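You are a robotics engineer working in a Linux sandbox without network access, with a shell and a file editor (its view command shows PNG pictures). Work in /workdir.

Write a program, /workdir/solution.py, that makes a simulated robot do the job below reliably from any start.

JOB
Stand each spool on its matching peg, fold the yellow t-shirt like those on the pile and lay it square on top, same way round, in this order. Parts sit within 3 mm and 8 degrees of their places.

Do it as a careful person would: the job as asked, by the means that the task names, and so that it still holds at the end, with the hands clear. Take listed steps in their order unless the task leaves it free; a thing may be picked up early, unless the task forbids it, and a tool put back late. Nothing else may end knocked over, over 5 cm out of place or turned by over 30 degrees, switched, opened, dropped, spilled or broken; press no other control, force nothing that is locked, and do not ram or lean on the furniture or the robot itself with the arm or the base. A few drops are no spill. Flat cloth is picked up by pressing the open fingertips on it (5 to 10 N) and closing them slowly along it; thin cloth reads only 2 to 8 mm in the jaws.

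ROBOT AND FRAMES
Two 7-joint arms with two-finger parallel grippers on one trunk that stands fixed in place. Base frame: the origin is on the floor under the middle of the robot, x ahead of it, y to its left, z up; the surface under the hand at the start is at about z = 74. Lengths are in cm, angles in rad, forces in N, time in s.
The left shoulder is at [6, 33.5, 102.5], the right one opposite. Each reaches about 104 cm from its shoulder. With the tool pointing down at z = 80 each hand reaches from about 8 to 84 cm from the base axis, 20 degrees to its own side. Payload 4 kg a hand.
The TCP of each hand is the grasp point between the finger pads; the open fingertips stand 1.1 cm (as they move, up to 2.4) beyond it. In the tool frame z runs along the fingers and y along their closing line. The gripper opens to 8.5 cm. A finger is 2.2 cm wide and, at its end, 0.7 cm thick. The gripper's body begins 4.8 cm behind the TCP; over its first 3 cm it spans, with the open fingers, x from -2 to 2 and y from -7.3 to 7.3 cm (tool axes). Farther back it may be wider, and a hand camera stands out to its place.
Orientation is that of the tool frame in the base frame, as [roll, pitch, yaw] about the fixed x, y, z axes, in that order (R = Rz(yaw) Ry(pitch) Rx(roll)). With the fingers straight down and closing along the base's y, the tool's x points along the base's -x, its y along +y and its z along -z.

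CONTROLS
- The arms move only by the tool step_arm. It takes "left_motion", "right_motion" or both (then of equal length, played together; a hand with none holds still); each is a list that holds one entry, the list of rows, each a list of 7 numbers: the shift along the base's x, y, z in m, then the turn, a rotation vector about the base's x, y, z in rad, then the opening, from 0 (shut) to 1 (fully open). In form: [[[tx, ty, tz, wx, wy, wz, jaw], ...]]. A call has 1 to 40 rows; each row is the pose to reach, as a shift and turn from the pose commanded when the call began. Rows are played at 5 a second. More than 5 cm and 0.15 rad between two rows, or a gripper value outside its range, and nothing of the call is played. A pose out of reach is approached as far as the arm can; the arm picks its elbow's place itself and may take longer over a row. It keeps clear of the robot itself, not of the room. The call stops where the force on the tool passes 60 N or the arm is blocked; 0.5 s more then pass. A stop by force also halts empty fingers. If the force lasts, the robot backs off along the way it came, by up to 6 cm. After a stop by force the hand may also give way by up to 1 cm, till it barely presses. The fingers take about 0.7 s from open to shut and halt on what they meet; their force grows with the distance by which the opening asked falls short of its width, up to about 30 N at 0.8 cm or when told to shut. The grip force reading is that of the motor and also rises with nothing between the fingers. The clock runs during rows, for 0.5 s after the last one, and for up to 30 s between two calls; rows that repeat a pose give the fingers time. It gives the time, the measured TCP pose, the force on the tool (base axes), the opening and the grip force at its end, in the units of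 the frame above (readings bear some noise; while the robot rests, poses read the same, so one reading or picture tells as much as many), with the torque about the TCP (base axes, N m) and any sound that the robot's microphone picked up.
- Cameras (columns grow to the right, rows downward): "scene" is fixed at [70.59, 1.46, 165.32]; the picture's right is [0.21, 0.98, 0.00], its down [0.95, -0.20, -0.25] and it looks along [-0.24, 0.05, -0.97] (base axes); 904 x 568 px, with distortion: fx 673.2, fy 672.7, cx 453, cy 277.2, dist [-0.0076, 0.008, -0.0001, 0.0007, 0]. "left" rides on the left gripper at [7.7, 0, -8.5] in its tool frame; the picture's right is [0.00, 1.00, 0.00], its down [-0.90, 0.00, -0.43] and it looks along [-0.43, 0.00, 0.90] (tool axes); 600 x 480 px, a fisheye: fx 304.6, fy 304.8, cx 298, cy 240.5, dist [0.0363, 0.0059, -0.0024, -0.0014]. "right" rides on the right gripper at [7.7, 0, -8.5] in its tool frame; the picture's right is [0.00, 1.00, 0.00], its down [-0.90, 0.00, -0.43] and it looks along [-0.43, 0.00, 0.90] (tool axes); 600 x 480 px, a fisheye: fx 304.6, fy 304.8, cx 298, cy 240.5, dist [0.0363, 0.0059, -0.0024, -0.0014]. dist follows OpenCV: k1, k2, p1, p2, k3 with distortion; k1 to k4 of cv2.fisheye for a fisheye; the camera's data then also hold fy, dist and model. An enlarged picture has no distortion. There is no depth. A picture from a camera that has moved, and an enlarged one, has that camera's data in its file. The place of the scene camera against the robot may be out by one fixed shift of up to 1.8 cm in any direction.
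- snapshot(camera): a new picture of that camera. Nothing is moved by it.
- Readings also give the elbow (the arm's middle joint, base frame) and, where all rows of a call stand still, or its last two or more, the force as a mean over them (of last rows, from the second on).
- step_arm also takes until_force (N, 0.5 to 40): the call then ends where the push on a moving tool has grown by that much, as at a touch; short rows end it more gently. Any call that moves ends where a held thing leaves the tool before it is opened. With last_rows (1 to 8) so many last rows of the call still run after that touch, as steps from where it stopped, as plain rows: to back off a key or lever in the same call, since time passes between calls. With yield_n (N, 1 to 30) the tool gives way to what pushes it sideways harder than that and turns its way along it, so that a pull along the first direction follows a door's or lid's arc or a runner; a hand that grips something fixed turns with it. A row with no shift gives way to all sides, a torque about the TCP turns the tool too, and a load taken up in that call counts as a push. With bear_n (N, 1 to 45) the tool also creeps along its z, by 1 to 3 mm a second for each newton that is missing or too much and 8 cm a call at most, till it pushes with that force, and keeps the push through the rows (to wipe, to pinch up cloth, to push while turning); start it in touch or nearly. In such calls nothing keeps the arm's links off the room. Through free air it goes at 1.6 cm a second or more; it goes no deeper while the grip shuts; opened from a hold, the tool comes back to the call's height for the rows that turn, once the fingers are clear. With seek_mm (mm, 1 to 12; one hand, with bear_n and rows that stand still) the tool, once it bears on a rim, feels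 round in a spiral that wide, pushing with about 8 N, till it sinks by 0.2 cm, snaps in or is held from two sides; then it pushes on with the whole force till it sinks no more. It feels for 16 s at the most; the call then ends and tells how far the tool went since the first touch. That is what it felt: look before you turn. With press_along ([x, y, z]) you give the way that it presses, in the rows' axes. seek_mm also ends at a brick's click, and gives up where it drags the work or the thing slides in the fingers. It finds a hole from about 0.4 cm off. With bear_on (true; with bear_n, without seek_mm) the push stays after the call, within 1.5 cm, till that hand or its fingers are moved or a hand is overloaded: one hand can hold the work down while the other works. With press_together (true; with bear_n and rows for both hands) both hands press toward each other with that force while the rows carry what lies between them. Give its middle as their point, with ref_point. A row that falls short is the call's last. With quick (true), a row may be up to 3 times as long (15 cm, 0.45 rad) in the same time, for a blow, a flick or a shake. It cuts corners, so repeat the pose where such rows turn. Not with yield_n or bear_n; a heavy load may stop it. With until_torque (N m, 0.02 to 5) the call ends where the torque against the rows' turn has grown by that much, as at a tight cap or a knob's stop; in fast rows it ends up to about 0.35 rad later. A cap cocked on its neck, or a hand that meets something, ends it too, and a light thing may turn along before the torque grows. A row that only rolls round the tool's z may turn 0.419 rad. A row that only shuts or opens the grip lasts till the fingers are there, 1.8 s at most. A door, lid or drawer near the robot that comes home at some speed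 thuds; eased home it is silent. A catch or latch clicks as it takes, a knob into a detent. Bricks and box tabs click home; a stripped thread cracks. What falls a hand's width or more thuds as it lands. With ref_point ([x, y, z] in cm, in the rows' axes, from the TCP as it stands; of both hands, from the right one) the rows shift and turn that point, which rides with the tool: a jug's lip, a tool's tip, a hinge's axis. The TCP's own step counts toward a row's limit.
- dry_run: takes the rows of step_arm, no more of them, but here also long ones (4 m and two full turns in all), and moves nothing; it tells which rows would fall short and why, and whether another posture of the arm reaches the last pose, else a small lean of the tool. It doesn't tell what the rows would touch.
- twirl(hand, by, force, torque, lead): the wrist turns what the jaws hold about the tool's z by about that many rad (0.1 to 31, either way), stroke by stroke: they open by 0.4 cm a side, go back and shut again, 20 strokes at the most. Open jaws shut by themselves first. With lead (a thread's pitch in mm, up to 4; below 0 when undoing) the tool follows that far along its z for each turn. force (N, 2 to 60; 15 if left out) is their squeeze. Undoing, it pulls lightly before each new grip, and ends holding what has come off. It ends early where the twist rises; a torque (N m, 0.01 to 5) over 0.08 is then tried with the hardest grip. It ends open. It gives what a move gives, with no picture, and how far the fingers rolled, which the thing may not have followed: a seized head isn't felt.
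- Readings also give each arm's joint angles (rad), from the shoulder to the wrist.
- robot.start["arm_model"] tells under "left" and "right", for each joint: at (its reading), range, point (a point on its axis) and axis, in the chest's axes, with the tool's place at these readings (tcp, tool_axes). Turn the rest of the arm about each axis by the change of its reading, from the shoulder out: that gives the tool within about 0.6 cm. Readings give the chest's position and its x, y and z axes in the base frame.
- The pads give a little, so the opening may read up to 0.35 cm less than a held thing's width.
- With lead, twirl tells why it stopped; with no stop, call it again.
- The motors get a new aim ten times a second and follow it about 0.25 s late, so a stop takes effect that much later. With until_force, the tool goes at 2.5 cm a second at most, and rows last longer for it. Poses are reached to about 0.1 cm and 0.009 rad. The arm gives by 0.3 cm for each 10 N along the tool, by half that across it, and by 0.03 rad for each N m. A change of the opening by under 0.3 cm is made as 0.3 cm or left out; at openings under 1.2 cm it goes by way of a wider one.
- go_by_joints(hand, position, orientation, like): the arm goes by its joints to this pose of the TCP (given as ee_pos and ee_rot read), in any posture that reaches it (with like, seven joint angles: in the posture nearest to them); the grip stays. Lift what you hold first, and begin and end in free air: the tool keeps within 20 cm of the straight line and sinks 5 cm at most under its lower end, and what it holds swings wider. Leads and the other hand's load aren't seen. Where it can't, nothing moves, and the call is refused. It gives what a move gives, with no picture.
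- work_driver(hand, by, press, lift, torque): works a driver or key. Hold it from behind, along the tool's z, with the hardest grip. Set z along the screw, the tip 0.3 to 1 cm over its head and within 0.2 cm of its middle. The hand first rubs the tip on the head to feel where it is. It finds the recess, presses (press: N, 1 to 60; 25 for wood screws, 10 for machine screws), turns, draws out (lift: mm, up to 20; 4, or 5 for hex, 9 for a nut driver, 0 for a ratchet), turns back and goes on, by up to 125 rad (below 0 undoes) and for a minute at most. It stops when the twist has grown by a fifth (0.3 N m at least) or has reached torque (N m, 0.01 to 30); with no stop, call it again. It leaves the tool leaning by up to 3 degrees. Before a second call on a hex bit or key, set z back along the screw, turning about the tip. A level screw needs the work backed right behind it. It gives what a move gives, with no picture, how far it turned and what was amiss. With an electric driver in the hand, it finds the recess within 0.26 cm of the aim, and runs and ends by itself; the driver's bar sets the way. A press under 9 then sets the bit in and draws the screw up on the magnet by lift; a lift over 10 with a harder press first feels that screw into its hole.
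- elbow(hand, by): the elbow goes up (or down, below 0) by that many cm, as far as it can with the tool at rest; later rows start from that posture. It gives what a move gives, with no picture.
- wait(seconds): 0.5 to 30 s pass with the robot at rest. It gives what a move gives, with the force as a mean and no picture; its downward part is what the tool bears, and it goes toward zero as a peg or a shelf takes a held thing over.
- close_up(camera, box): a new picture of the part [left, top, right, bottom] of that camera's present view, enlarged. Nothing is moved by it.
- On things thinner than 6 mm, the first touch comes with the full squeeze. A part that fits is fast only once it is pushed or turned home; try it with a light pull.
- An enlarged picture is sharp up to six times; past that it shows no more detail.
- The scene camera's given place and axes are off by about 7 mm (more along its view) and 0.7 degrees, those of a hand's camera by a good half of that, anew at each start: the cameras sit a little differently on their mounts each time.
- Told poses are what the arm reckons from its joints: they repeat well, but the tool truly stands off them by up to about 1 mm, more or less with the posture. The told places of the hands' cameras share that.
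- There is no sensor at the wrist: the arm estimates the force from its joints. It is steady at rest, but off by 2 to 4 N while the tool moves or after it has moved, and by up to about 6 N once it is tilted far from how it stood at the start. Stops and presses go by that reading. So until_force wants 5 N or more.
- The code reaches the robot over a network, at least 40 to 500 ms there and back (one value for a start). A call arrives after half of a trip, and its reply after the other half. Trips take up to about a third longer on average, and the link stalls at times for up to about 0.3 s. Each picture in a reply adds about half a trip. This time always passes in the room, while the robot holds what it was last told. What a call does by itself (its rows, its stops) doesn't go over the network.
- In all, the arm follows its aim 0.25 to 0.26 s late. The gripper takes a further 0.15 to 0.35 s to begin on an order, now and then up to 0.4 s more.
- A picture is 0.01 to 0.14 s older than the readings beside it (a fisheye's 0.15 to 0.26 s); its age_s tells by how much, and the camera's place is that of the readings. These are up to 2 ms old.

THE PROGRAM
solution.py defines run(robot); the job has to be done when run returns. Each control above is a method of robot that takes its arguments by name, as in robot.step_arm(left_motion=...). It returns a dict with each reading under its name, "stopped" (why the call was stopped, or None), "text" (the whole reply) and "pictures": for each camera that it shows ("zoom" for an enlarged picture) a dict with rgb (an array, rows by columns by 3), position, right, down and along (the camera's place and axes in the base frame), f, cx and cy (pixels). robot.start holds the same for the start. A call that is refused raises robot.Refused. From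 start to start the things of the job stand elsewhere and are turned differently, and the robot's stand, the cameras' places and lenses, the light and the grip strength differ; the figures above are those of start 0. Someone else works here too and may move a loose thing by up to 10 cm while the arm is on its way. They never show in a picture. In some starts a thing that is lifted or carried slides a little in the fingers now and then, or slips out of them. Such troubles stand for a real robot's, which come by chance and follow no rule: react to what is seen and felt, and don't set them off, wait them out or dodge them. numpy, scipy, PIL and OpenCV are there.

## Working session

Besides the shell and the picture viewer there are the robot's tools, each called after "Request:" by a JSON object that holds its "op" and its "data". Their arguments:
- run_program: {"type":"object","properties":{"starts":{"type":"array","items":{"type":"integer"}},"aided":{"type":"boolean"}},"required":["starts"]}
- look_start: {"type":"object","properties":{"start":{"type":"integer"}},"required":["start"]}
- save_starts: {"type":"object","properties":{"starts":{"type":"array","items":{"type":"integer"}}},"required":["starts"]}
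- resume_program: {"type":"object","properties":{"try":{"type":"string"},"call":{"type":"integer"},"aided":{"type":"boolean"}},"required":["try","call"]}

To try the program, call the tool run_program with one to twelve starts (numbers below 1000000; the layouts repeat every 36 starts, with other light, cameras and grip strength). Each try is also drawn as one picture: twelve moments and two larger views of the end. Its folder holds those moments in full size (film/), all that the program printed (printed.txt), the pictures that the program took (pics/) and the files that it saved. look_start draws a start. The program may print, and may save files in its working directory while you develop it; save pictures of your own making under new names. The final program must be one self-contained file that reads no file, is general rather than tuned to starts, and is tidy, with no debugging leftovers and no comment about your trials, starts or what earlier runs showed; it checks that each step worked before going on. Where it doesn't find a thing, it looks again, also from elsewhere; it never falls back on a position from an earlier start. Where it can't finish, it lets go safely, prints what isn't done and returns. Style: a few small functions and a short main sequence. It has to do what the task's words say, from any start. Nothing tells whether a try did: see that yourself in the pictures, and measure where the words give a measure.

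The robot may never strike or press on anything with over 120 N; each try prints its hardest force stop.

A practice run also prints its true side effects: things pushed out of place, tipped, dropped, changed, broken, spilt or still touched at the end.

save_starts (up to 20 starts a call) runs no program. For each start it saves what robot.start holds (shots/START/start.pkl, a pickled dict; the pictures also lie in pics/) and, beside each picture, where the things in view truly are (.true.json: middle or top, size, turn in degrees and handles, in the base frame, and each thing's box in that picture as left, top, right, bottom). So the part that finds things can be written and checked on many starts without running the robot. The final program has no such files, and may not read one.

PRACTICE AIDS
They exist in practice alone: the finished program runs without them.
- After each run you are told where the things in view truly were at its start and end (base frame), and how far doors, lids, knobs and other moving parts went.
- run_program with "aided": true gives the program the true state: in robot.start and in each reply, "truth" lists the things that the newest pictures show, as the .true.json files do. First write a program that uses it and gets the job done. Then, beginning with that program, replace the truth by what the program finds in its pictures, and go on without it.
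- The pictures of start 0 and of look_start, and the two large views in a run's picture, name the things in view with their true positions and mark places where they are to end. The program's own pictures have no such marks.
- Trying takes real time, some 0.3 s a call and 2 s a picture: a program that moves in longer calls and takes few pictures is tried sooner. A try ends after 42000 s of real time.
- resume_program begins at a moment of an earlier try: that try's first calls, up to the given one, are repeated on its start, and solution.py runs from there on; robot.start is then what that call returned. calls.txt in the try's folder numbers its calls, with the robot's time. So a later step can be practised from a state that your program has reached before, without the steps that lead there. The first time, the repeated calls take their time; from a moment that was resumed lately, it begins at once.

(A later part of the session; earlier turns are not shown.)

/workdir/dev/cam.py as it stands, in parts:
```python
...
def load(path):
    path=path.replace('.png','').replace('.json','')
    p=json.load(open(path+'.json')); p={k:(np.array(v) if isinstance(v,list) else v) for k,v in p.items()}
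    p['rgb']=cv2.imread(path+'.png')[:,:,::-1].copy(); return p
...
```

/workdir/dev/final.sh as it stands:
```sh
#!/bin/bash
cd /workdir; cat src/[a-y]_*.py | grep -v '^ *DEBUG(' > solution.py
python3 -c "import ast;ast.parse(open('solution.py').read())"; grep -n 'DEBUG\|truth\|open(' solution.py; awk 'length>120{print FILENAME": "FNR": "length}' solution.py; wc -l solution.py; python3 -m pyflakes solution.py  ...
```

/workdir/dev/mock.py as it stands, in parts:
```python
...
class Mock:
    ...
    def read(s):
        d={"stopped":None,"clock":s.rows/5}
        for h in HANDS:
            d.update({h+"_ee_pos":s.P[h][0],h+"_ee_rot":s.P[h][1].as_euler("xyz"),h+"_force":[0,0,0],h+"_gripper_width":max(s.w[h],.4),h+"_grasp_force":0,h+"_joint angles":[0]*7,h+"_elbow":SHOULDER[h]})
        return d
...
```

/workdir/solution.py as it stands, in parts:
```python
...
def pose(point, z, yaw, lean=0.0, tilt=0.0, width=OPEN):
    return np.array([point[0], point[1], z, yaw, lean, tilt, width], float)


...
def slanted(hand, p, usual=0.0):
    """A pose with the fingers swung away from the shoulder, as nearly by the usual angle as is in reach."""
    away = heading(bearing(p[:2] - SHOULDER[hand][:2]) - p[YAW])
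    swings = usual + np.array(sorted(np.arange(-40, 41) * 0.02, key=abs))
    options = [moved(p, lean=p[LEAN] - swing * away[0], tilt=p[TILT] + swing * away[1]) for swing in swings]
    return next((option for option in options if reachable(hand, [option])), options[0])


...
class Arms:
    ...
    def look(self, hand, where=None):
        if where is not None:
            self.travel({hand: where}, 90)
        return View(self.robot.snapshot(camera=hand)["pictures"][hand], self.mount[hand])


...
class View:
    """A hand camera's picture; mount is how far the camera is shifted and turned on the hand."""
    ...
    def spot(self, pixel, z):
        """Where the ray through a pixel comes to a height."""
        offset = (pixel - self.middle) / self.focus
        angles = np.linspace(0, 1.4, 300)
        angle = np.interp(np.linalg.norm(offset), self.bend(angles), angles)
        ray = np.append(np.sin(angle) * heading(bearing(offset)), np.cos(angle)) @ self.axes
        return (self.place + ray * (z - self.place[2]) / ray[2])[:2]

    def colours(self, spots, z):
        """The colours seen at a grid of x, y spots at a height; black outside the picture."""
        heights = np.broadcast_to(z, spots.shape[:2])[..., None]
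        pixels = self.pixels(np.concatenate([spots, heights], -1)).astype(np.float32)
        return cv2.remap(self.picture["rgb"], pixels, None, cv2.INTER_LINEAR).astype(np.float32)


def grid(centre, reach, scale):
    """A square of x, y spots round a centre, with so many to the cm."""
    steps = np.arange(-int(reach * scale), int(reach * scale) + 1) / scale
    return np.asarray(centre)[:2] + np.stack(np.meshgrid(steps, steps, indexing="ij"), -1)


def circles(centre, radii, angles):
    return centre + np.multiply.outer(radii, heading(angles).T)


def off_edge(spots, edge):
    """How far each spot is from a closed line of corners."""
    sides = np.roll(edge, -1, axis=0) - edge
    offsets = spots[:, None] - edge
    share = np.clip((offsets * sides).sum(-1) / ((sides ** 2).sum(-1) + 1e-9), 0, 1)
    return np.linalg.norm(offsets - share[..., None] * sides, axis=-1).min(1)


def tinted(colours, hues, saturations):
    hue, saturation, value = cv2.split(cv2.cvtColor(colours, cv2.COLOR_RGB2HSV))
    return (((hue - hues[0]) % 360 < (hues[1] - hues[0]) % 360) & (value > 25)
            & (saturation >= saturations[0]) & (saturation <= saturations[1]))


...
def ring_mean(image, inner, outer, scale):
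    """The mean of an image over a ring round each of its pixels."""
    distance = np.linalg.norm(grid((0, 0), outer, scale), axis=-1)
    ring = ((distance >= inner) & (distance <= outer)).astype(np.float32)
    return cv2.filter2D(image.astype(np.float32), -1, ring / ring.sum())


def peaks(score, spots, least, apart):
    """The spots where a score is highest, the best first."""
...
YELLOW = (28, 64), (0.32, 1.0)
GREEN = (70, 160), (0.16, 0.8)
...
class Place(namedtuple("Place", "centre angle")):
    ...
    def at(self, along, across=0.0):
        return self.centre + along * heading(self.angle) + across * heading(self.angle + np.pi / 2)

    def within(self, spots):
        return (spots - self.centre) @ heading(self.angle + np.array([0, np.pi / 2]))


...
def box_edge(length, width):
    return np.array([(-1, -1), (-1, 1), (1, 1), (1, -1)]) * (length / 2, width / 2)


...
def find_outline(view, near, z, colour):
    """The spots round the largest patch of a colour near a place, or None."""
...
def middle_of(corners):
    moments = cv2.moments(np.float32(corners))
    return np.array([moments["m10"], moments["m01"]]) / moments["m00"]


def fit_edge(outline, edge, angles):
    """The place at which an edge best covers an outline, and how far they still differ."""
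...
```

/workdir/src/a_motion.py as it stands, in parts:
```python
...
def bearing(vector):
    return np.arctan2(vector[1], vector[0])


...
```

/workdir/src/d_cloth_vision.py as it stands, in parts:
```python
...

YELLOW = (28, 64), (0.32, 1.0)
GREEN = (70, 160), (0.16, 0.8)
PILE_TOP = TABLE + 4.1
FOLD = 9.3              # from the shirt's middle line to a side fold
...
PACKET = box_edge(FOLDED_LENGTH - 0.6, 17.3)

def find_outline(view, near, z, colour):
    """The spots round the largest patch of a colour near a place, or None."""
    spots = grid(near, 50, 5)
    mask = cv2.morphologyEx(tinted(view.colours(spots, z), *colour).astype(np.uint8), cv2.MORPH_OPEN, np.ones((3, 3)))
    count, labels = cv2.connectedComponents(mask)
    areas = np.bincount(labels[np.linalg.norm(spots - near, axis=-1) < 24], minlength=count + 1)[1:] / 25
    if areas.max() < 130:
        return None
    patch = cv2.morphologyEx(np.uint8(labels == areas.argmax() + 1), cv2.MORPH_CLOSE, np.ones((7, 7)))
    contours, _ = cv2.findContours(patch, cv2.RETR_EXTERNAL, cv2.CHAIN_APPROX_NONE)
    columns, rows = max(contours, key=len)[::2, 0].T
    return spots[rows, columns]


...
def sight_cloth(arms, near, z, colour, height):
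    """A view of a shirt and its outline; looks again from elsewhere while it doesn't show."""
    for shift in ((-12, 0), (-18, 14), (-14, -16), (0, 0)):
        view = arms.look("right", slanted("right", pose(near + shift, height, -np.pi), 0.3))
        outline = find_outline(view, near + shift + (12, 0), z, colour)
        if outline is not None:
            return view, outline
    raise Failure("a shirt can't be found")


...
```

View /workdir/dev/o.jpg

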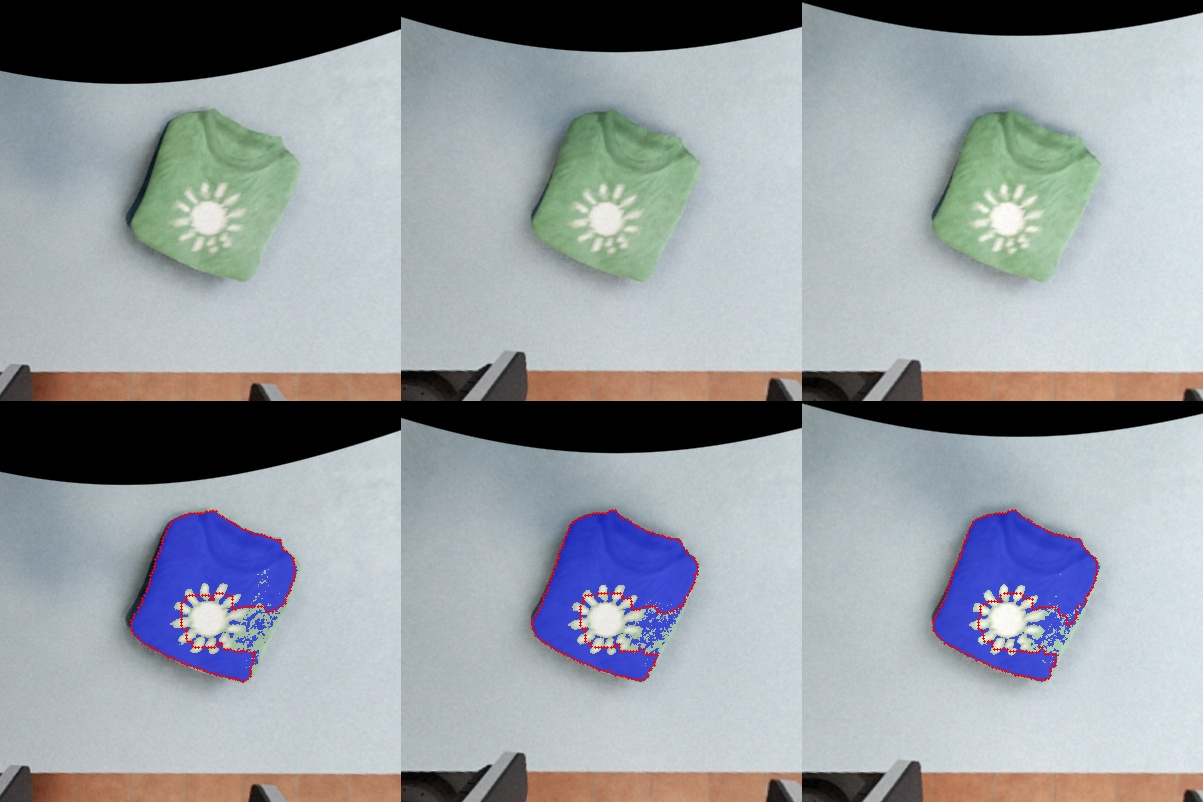

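```bash
cd /workdir; nproc; cat dev/cam.py | head -40; cat > dev/t30.py <<'E'
import sys,glob,pickle
from dev.cam import load
exec(open("/workdir/solution.py").read())
from multiprocessing import Pool
def one(d):
    out=[]
    for f in sorted(glob.glob(d+"/*_right.png"))[5:]:
        v=View(load(f),np.zeros(6)); near=v.spot(np.array([298.,150.]),76)
        if abs(v.axes[0][1])<0.8 or near[1]>-40: continue
        g=find_outline(v,near,77.3,((70,160),(0.1,0.8)))
        if g is None or np.linalg.norm(middle_of(g)-near)>9 or cv2.contourArea(np.float32(g))<250: continue
        p,mis=fit_edge(g,box_edge(18.5,17),[0.1]); st=np.arange(-70,70)/10
        c=v.colours(p.at(st[:,None,None],st[:,None]),77.3); k=np.hypot(st[:,None]+2.5,st)>5.8
        s=grid(p.centre,16,5); t=v.colours(s,77.3); w=np.abs(p.within(s)).max(-1); kk=(w>12)&(w<15)&~tinted(t,*YELLOW)&(t.max(-1)>40)
        tab=np.median(t[kk],axis=0)
        h=cv2.cvtColor(c,cv2.COLOR_RGB2HSV); hn=cv2.cvtColor(np.float32(c/tab*200),cv2.COLOR_RGB2HSV)
        th=cv2.cvtColor(np.float32(tab[None,None]),cv2.COLOR_RGB2HSV)[0,0]
        frac=[tinted(t,(70,160),(x,.8))[kk].mean() for x in (.06,.08,.1,.12,.16)]
        out.append((f,mis,th,np.percentile(h[k],[1,50,99],axis=0),np.percentile(hn[k],[1,50,99],axis=0),frac))
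        break
    return out
if __name__=="__main__":
    R=sum(Pool(4).map(one,sorted(glob.glob("/workdir/data/*"))),[])
    seen=set()
    for f,mis,th,h,hn,frac in sorted(R,key=lambda r:r[3][0,1]):
        s=f.split("/")[-2].split("_")[1]
        if s in seen: continue
        seen.add(s)
        print(s[5:].ljust(5),"%.1f"%mis,"tab %3.0f %.2f %3.0f"%tuple(th),"| h %3.0f %3.0f %3.0f s %.2f %.2f %.2f v %3.0f"%(*h[:,0],*h[:,1],h[1,2]),"| h %3.0f %3.0f %3.0f s %.2f %.2f"%(*hn[:,0],*hn[:2,1]),np.round(frac,2))
E
time dev/py dev/t30.py > dev/t30.txt; wc -l dev/t30.txt; head -25 dev/t30.txt; echo; awk '$NF!="]" || 1' dev/t30.txt | sort -k4 -n | awk 'NR%4==0' 
```

```text
2
import json, numpy as np, cv2
def load(path):
    path=path.replace('.png','').replace('.json','')
    p=json.load(open(path+'.json')); p={k:(np.array(v) if isinstance(v,list) else v) for k,v in p.items()}
    p['rgb']=cv2.imread(path+'.png')[:,:,::-1].copy(); return p
def project(p, P):
    d=np.asarray(P,float)-p['position']
    x,y,z=d@p['right'],d@p['down'],d@p['along']
    m=p.get('model'); k=p.get('dist')
    if m=='fisheye':
        r=np.hypot(x,y)+1e-9; t=np.arctan2(r,z); td=t*(1+k[0]*t**2+k[1]*t**4+k[2]*t**6+k[3]*t**8)
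        u,v=x/r*td,y/r*td
    else:
        u,v=x/z,y/z
        if k is not None:
            r2=u*u+v*v; s=1+k[0]*r2+k[1]*r2**2+k[4]*r2**3
            u,v=u*s+2*k[2]*u*v+k[3]*(r2+2*u*u), v*s+k[2]*(r2+2*v*v)+2*k[3]*u*v
    return np.stack([p['f']*u+p['cx'],p.get('fy',p['f'])*v+p['cy']],-1)
def topview(p,x0,x1,y0,y1,z,s=10,grid=5):
    # far x at top, left y at left (as the robot sees it)
    xs=x1-(np.arange(int((x1-x0)*s))+.5)/s; ys=y1-(np.arange(int((y1-y0)*s))+.5)/s
    X,Y=np.meshgrid(xs,ys,indexing='ij')
    uv=project(p,np.stack([X,Y,np.full_like(X,z)],-1)).astype(np.float32)
    im=cv2.remap(p['rgb'],uv[...,0],uv[...,1],cv2.INTER_LINEAR)[:,:,::-1].copy()
    if grid:
        ov=im.copy()
        for x in np.arange(np.ceil(x0/grid)*grid,x1,grid):
            r=int((x1-x)*s); cv2.line(ov,(0,r),(im.shape[1],r),(255,255,255),1); cv2.putText(im,'%g'%x,(0,r-2),0,.4,(255,0,255),1); cv2.putText(ov,'%g'%x,(0,r-2),0,.4,(255,0,255),1)
        for y in np.arange(np.ceil(y0/grid)*grid,y1,grid):
            c=int((y1-y)*s); cv2.line(ov,(c,0),(c,im.shape[0]),(255,255,255),1); cv2.putText(im,'%g'%y,(c+2,10),0,.4,(255,0,255),1); cv2.putText(ov,'%g'%y,(c+2,10),0,.4,(255,0,255),1)
        im=cv2.addWeighted(im,.75,ov,.25,0)
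    return im
89 dev/t30.txt
2031  1.1 tab 203 0.07 197 | h 110 118 126 s 0.15 0.22 0.28 v 169 | h  96 104 114 s 0.17 0.24 [0. 0. 0. 0. 0.]
117   1.1 tab 223 0.04 188 | h 101 107 113 s 0.19 0.28 0.32 v 132 | h  95 102 108 s 0.21 0.30 [0. 0. 0. 0. 0.]
1015  1.2 tab 240 0.01 195 | h  93 100 111 s 0.21 0.27 0.33 v 170 | h  92  99 109 s 0.22 0.27 [0. 0. 0. 0. 0.]
298   1.2 tab 208 0.07 201 | h 103 110 118 s 0.22 0.27 0.31 v 150 | h  91  98 106 s 0.24 0.29 [0. 0. 0. 0. 0.]
253   1.2 tab 198 0.12 205 | h 121 131 138 s 0.22 0.29 0.34 v 163 | h 100 110 122 s 0.22 0.26 [0. 0. 0. 0. 0.]
288   0.9 tab 205 0.07 182 | h 104 109 113 s 0.22 0.29 0.33 v 132 | h  93 100 104 s 0.24 0.31 [0. 0. 0. 0. 0.]
2038  0.9 tab 192 0.08 186 | h 108 112 117 s 0.23 0.30 0.33 v 141 | h  93 100 106 s 0.24 0.31 [0. 0. 0. 0. 0.]
246   1.1 tab 198 0.11 232 | h 111 116 124 s 0.24 0.28 0.32 v 158 | h  92  98 108 s 0.26 0.30 [0. 0. 0. 0. 0.]
291   1.0 tab 207 0.06 175 | h 104 113 122 s 0.24 0.28 0.32 v 109 | h  94 104 113 s 0.26 0.30 [0. 0. 0. 0. 0.]
2023  1.2 tab 194 0.10 201 | h 109 115 120 s 0.24 0.29 0.34 v 167 | h  94  99 105 s 0.26 0.31 [0. 0. 0. 0. 0.]
228   1.4 tab 206 0.07 215 | h 101 108 113 s 0.24 0.29 0.33 v 153 | h  91  99 104 s 0.26 0.31 [0. 0. 0. 0. 0.]
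257   1.4 tab 205 0.09 183 | h 107 112 122 s 0.24 0.28 0.31 v 134 | h  93  99 109 s 0.27 0.31 [0. 0. 0. 0. 0.]
307   1.2 tab 201 0.07 203 | h 102 107 113 s 0.24 0.28 0.32 v 160 | h  91  97 104 s 0.26 0.30 [0. 0. 0. 0. 0.]
279   1.2 tab 209 0.11 184 | h 105 113 122 s 0.24 0.28 0.32 v 141 | h  90  96 105 s 0.28 0.32 [0. 0. 0. 0. 0.]
1040  1.1 tab 105 0.02 206 | h  93  98 104 s 0.24 0.30 0.33 v 166 | h  92  97 103 s 0.22 0.28 [0. 0. 0. 0. 0.]
2049  1.0 tab 206 0.10 154 | h 105 114 125 s 0.24 0.28 0.32 v 112 | h  90  99 109 s 0.28 0.31 [0. 0. 0. 0. 0.]
275   0.9 tab 198 0.12 190 | h 114 122 130 s 0.24 0.29 0.33 v 119 | h  93 104 112 s 0.27 0.31 [0. 0. 0. 0. 0.]
290   1.2 tab 198 0.05 206 | h  96 101 105 s 0.24 0.30 0.35 v 148 | h  89  94  99 s 0.25 0.31 [0. 0. 0. 0. 0.]
231   1.1 tab 196 0.06 177 | h 105 114 129 s 0.24 0.29 0.33 v 130 | h  94 104 120 s 0.25 0.29 [0. 0. 0. 0. 0.]
203   1.0 tab 205 0.14 185 | h 118 128 135 s 0.24 0.29 0.32 v 128 | h  97 105 113 s 0.26 0.29 [0. 0. 0. 0. 0.]
187   1.2 tab 202 0.11 176 | h 111 116 122 s 0.24 0.28 0.31 v 142 | h  94  99 107 s 0.27 0.31 [0. 0. 0. 0. 0.]
213   1.0 tab 165 0.02 198 | h  91  96 101 s 0.24 0.34 0.40 v 131 | h  87  94  98 s 0.24 0.34 [0. 0. 0. 0. 0.]
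226   1.0 tab 168 0.05 209 | h  99 103 106 s 0.25 0.32 0.37 v 155 | h  91  96 100 s 0.24 0.32 [0.03 0.02 0.   0.   0.  ]
241   1.3 tab 202 0.06 174 | h 100 105 108 s 0.25 0.28 0.31 v 141 | h  91  96 100 s 0.26 0.30 [0. 0. 0. 0. 0.]
108   1.0 tab 197 0.15 167 | h 117 125 132 s 0.25 0.31 0.36 v 109 | h  91 103 112 s 0.28 0.31 [0. 0. 0. 0. 0.]

199   1.1 tab  38 0.04 184 | h  86  92  96 s 0.27 0.33 0.39 v 142 | h  91  96 101 s 0.25 0.31 [0.01 0.   0.   0.   0.  ]
1039  1.1 tab  70 0.07 164 | h  84  90  95 s 0.37 0.40 0.47 v 110 | h  86  92  97 s 0.32 0.35 [0.39 0.19 0.01 0.   0.  ]
1040  1.1 tab 105 0.02 206 | h  93  98 104 s 0.24 0.30 0.33 v 166 | h  92  97 103 s 0.22 0.28 [0. 0. 0. 0. 0.]
221   1.4 tab 129 0.04 189 | h  91  97 104 s 0.30 0.35 0.38 v 142 | h  88  94 102 s 0.28 0.32 [0.03 0.   0.   0.   0.  ]
258   1.1 tab 160 0.03 183 | h  95 100 104 s 0.30 0.33 0.36 v 153 | h  90  96 100 s 0.29 0.32 [0.07 0.01 0.   0.   0.  ]
304   1.4 tab 171 0.05 153 | h  94 100 104 s 0.31 0.34 0.39 v 116 | h  87  93  99 s 0.31 0.34 [0.02 0.01 0.   0.   0.  ]
1022  1.2 tab 180 0.05 190 | h 103 111 116 s 0.27 0.31 0.34 v 131 | h  94 103 109 s 0.27 0.31 [0. 0. 0. 0. 0.]
234   0.9 tab 180 0.04 162 | h  95 101 107 s 0.31 0.35 0.40 v 102 | h  89  95 102 s 0.31 0.35 [0. 0. 0. 0. 0.]
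321   1.2 tab 180 0.03 147 | h  89  97 103 s 0.30 0.35 0.42 v  94 | h  85  93 100 s 0.30 0.35 [0.01 0.   0.   0.   0.  ]
141   1.1 tab 190 0.04 151 | h  96 105 114 s 0.30 0.33 0.37 v  94 | h  90 100 108 s 0.30 0.34 [0. 0. 0. 0. 0.]
23    1.1 tab 191 0.08 217 | h 106 113 122 s 0.26 0.29 0.32 v 150 | h  93 101 110 s 0.27 0.30 [0. 0. 0. 0. 0.]
255   1.1 tab 192 0.07 139 | h 102 108 112 s 0.28 0.33 0.38 v  91 | h  93  99 103 s 0.29 0.34 [0. 0. 0. 0. 0.]
231   1.1 tab 196 0.06 177 | h 105 114 129 s 0.24 0.29 0.33 v 130 | h  94 104 120 s 0.25 0.29 [0. 0. 0. 0. 0.]
246   1.1 tab 198 0.11 232 | h 111 116 124 s 0.24 0.28 0.32 v 158 | h  92  98 108 s 0.26 0.30 [0. 0. 0. 0. 0.]
1025  1.3 tab 200 0.04 170 | h  91  99 106 s 0.29 0.32 0.35 v 124 | h  86  95 101 s 0.30 0.32 [0. 0. 0. 0. 0.]
303   1.0 tab 201 0.09 188 | h  99 106 110 s 0.27 0.32 0.38 v 118 | h  88  94  99 s 0.29 0.34 [0. 0. 0. 0. 0.]
241   1.3 tab 202 0.06 174 | h 100 105 108 s 0.25 0.28 0.31 v 141 | h  91  96 100 s 0.26 0.30 [0. 0. 0. 0. 0.]
185   1.1 tab 204 0.09 158 | h 100 107 120 s 0.27 0.31 0.33 v 113 | h  88  95 107 s 0.30 0.33 [0. 0. 0. 0. 0.]
203   1.0 tab 205 0.14 185 | h 118 128 135 s 0.24 0.29 0.32 v 128 | h  97 105 113 s 0.26 0.29 [0. 0. 0. 0. 0.]
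2049  1.0 tab 206 0.10 154 | h 105 114 125 s 0.24 0.28 0.32 v 112 | h  90  99 109 s 0.28 0.31 [0. 0. 0. 0. 0.]
279   1.2 tab 209 0.11 184 | h 105 113 122 s 0.24 0.28 0.32 v 141 | h  90  96 105 s 0.28 0.32 [0. 0. 0. 0. 0.]
1015  1.2 tab 240 0.01 195 | h  93 100 111 s 0.21 0.27 0.33 v 170 | h  92  99 109 s 0.22 0.27 [0. 0. 0. 0. 0.]
real	0m13.544s
user	0m20.789s
sys	0m3.175s
```

```bash
cd /workdir; grep -n "def look" -A14 src/a_motion.py; cat > dev/t31.py <<'E'
import sys,glob,pickle
from dev.cam import load
exec(open("/workdir/solution.py").read())
from multiprocessing import Pool
def bal(v):
    rgb=np.float32(v.picture["rgb"]); table=np.median(rgb[tinted(rgb,(0,359),(0,0.25))&(rgb.max(-1)>90)],axis=0)
    return View({**v.picture,"rgb":rgb*table.mean()/table},np.zeros(6)),table
NG=(70,150),(0.11,0.8); NY=(28,64),(0.32,1.0)
def hid(v,o,z,col):
    m=middle_of(o); s=grid(m,8,5); w=ring_mean(v.colours(s,z)[...,2],0,1.8,5)*(np.linalg.norm(s-m,axis=-1)<6); sun=peaks(w,s,0,20)[0]
    ring=v.colours(circles(sun,[.5,1,1.5],np.arange(16)*np.pi/8),z)
    return tinted(ring,*col).mean(),sun,np.median(cv2.cvtColor(ring,cv2.COLOR_RGB2HSV).reshape(-1,3),axis=0)
def one(d):
    Y=[];G=[]
    F=sorted(glob.glob(d+"/*_right.png"))[5:]
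    for f in F:
        v=View(load(f),np.zeros(6)); near=v.spot(np.array([298.,150.]),76)
        if abs(v.axes[0][1])<0.8: continue
        w,table=bal(v)
        a,b=find_outline(v,near,76,YELLOW),find_outline(w,near,76,NY)
        if (a is None)!=(b is None): print("differs",f[-28:],a is None)
        if a is not None and b is not None:
            s=grid(near,50,5); M=np.zeros(s.shape[:2],np.uint8); cv2.fillPoly(M,[np.int32(np.round((a-s[0,0])*5))[:,::-1]],1); M=cv2.erode(M,np.ones((7,7)))>0
            h=cv2.cvtColor(w.colours(s,76),cv2.COLOR_RGB2HSV); h0=cv2.cvtColor(v.colours(s,76),cv2.COLOR_RGB2HSV); k=M&(h[...,1]>.3)
            Y.append((cv2.contourArea(np.float32(b))-cv2.contourArea(np.float32(a)),np.linalg.norm(middle_of(a)-middle_of(b)),max(off_edge(b,a).max(),off_edge(a,b).max()),*np.percentile(h[...,0][k],[1,99]),np.median(h[...,1][k]),np.median(h0[...,1][k]),hid(w,b,76,NY)[0] if f==F[-1] else 0,f[-28:]))
        if near[1]<-40:
            a,b=find_outline(v,near,77.3,GREEN),find_outline(w,near,77.3,NG)
            if b is not None and np.linalg.norm(middle_of(b)-near)<9 and cv2.contourArea(np.float32(b))>250:
                hb,sun,c=hid(w,b,77.3,NG); ang=bearing(middle_of(b)-sun)
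                pb,mb=fit_edge(b,box_edge(18.5,17),[ang]); pa,ma=fit_edge(a,box_edge(18.5,17),[ang])
                G.append((ma,mb,*pa.within(pb.centre),np.degrees(pb.angle-pa.angle),hb,c[0],c[1],f[-28:]))
            elif a is not None and np.linalg.norm(middle_of(a)-near)<9 and cv2.contourArea(np.float32(a))>250: print("green lost",f[-28:])
    return Y,G
if __name__=="__main__":
    R=Pool(2).map(one,sorted(sum([glob.glob("/workdir/data/"+p+"_*") for p in "041 052 054 060 063 064 065".split()],[])))
    Y=sum([r[0] for r in R],[]); G=sum([r[1] for r in R],[])
    np.set_printoptions(suppress=True,linewidth=150)
    print(len(Y),"yellow: darea dcentre dedge hue1 hue99 sat sat_raw hidden\n",np.percentile([y[:-1] for y in Y],[0,5,50,95,100],axis=0).round(2))
    for y in sorted(Y,key=lambda y:-y[2])[:8]: print(np.round(y[:-1],2),y[-1])
    print(len(G),"green: misfit old new dalong dacross dangle hidden sunhue sunsat\n",np.percentile([y[:-1] for y in G],[0,5,50,95,100],axis=0).round(2))
    for y in sorted(G,key=lambda y:-y[1])[:5]+sorted(G,key=lambda y:-y[0])[:5]: print(np.round(y[:-1],2),y[-1])
E
time dev/py dev/t31.py
```

```text
204:    def look(self, hand, where=None):
205-        if where is not None:
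206-            self.travel({hand: where}, 90)
207-        return View(self.robot.snapshot(camera=hand)["pictures"][hand], self.mount[hand])
906 yellow: darea dcentre dedge hue1 hue99 sat sat_raw hidden
 [[-8.62  0.    0.   28.08 36.12  0.63  0.61  0.  ]
 [-2.93  0.    0.18 30.47 38.27  0.67  0.66  0.  ]
 [ 1.13  0.01  0.2  32.16 41.28  0.72  0.71  0.  ]
 [ 6.01  0.04  0.27 34.34 45.08  0.77  0.77  0.  ]
 [14.34  0.08  0.6  37.28 54.35  0.8   0.82  1.  ]]
[-0.38  0.03  0.6  31.65 41.82  0.72  0.71  0.  ] a/060_start288/177_right.png
[-0.78  0.04  0.42 34.55 49.32  0.64  0.64  0.  ] /064_start1015/216_right.png
[ 8.5   0.06  0.4  31.65 42.2   0.7   0.62  0.  ] /064_start1029/227_right.png
[ 1.24  0.03  0.36 32.29 42.76  0.71  0.7   0.  ] a/060_start291/215_right.png
[ 2.58  0.02  0.36 28.86 39.69  0.74  0.72  0.  ] a/041_start203/187_right.png
[ 6.76  0.04  0.36 32.21 40.56  0.72  0.67  0.  ] a/054_start266/136_right.png
[ 9.86  0.02  0.36 32.21 39.81  0.74  0.71  0.  ] a/041_start187/119_right.png
[ 3.84  0.01  0.36 35.1  40.34  0.67  0.65  0.  ] a/052_start231/121_right.png
205 green: misfit old new dalong dacross dangle hidden sunhue sunsat
 [[  0.77   0.76  -0.42  -0.41  -1.     0.     0.3    0.01]
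 [  0.98   0.92  -0.06  -0.06  -0.54   0.    12.06   0.03]
 [  1.2    1.16  -0.01  -0.02  -0.     0.    24.88   0.1 ]
 [  1.41   1.38   0.03   0.02   0.6    0.   276.28   0.14]
 [  8.     1.48   0.05   0.05   1.85   0.   356.6    0.19]]
[ 1.41  1.48 -0.01 -0.02  0.41  0.   23.82  0.11] a/054_start257/196_right.png
[ 1.49  1.47 -0.04  0.05 -0.32  0.   24.51  0.1 ] a/054_start257/205_right.png
[ 1.4   1.44 -0.01 -0.02  0.14  0.   22.5   0.09] a/052_start221/191_right.png
[ 1.45  1.42 -0.01 -0.06 -0.36  0.   26.83  0.06] a/052_start221/197_right.png
[  1.42   1.42  -0.02  -0.03   0.54   0.   240.     0.03] a/063_start313/204_right.png
[ 8.    1.15 -0.42 -0.41  1.85  0.   20.86  0.07] /065_start2031/211_right.png
[ 7.99  1.1  -0.42 -0.35  1.5   0.   19.84  0.08] /065_start2031/209_right.png
[ 1.53  1.4  -0.08 -0.    0.38  0.   23.83  0.1 ] a/054_start257/198_right.png
[ 1.51  1.4  -0.03 -0.03 -0.24  0.    8.65  0.04] a/052_start228/191_right.png
[ 1.49  1.47 -0.04  0.05 -0.32  0.   24.51  0.1 ] a/054_start257/205_right.png
real	2m57.877s
user	4m42.222s
sys	0m45.663s
```

```bash
cd /workdir; cat > dev/e.py <<'E'
from dev.sub import sub
f='d_cloth_vision.py'
sub(f,'''YELLOW = (28, 64), (0.32, 1.0)
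GREEN = (70, 160), (0.16, 0.8)
''','''YELLOW = (27, 64), (0.32, 1.0)    # hues and saturations
GREEN = (70, 150), (0.11, 0.8)
PALE = (0, 359), (0.0, 0.25)
''')
sub(f,'''def find_outline(view, near, z, colour):''','''def without_cast(view):
    """The view with the camera's colour cast taken out, so that the pale table is grey."""
    rgb = np.float32(view.picture["rgb"])
    table = np.median(rgb[tinted(rgb, *PALE) & (rgb.max(-1) > rgb.mean() / 2)], axis=0)
    view.picture = {**view.picture, "rgb": rgb * table.mean() / table}
    return view


def find_outline(view, near, z, colour):''')
sub(f,'''        view = arms.look("right", slanted("right", pose(near + shift, height, -np.pi), 0.3))
''','''        view = without_cast(arms.look("right", slanted("right", pose(near + shift, height, -np.pi), 0.3)))
''')
E
dev/py dev/e.py; dev/final.sh; cat > dev/t32.py <<'E'
import sys,glob
from dev.cam import load
exec(open("/workdir/solution.py").read())
R=[]
for d in sorted(sum([glob.glob("/workdir/data/"+p+"_*") for p in "041 052 054 060 063 064 065".split()],[])):
    f=sorted(glob.glob(d+"/*_right.png"))[-1]
    v=without_cast(View(load(f),np.zeros(6))); near=v.spot(np.array([298.,150.]),80); z=80
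    o=find_outline(v,near,z,YELLOW)
    if o is None: print("none",f[-28:]); continue
    m=middle_of(o); s=grid(m,8,5); w=ring_mean(v.colours(s,z)[...,2],0,1.8,5)*(np.linalg.norm(s-m,axis=-1)<6); sun=peaks(w,s,0,20)[0]
    ring=v.colours(circles(sun,[.5,1,1.5],np.arange(16)*np.pi/8),z); h=tinted(ring,*YELLOW).mean(); p,mis=fit_edge(o,PACKET,[bearing(m-sun)])
    R.append((h,np.percentile(cv2.cvtColor(ring,cv2.COLOR_RGB2HSV)[...,1],90),mis,f[-28:]))
print(len(R),v.picture["rgb"].dtype)
for r in sorted(R)[-8:]: print("%.2f %.2f %.1f %s"%r)
print(sorted(r[2] for r in R)[-5:])
E
dev/py dev/t32.py
```

```text
1090 solution.py
python3.13: No module named pyflakes
none /065_start2031/211_right.png
83 float32
0.00 0.21 1.3 a/041_start185/239_right.png
0.00 0.23 1.3 a/060_start289/217_right.png
0.04 0.15 1.1 a/041_start213/214_right.png
0.10 0.30 1.4 a/041_start205/226_right.png
0.50 0.72 1.3 a/041_start203/224_right.png
0.94 0.79 2.7 a/052_start221/200_right.png
1.00 0.73 7.9 a/054_start279/209_right.png
1.00 0.78 7.8 a/054_start263/221_right.png
[np.float64(1.543834184619162), np.float64(1.6201061894426485), np.float64(2.6681958150404297), np.float64(7.753457345039333), np.float64(7.867609387567533)]
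```

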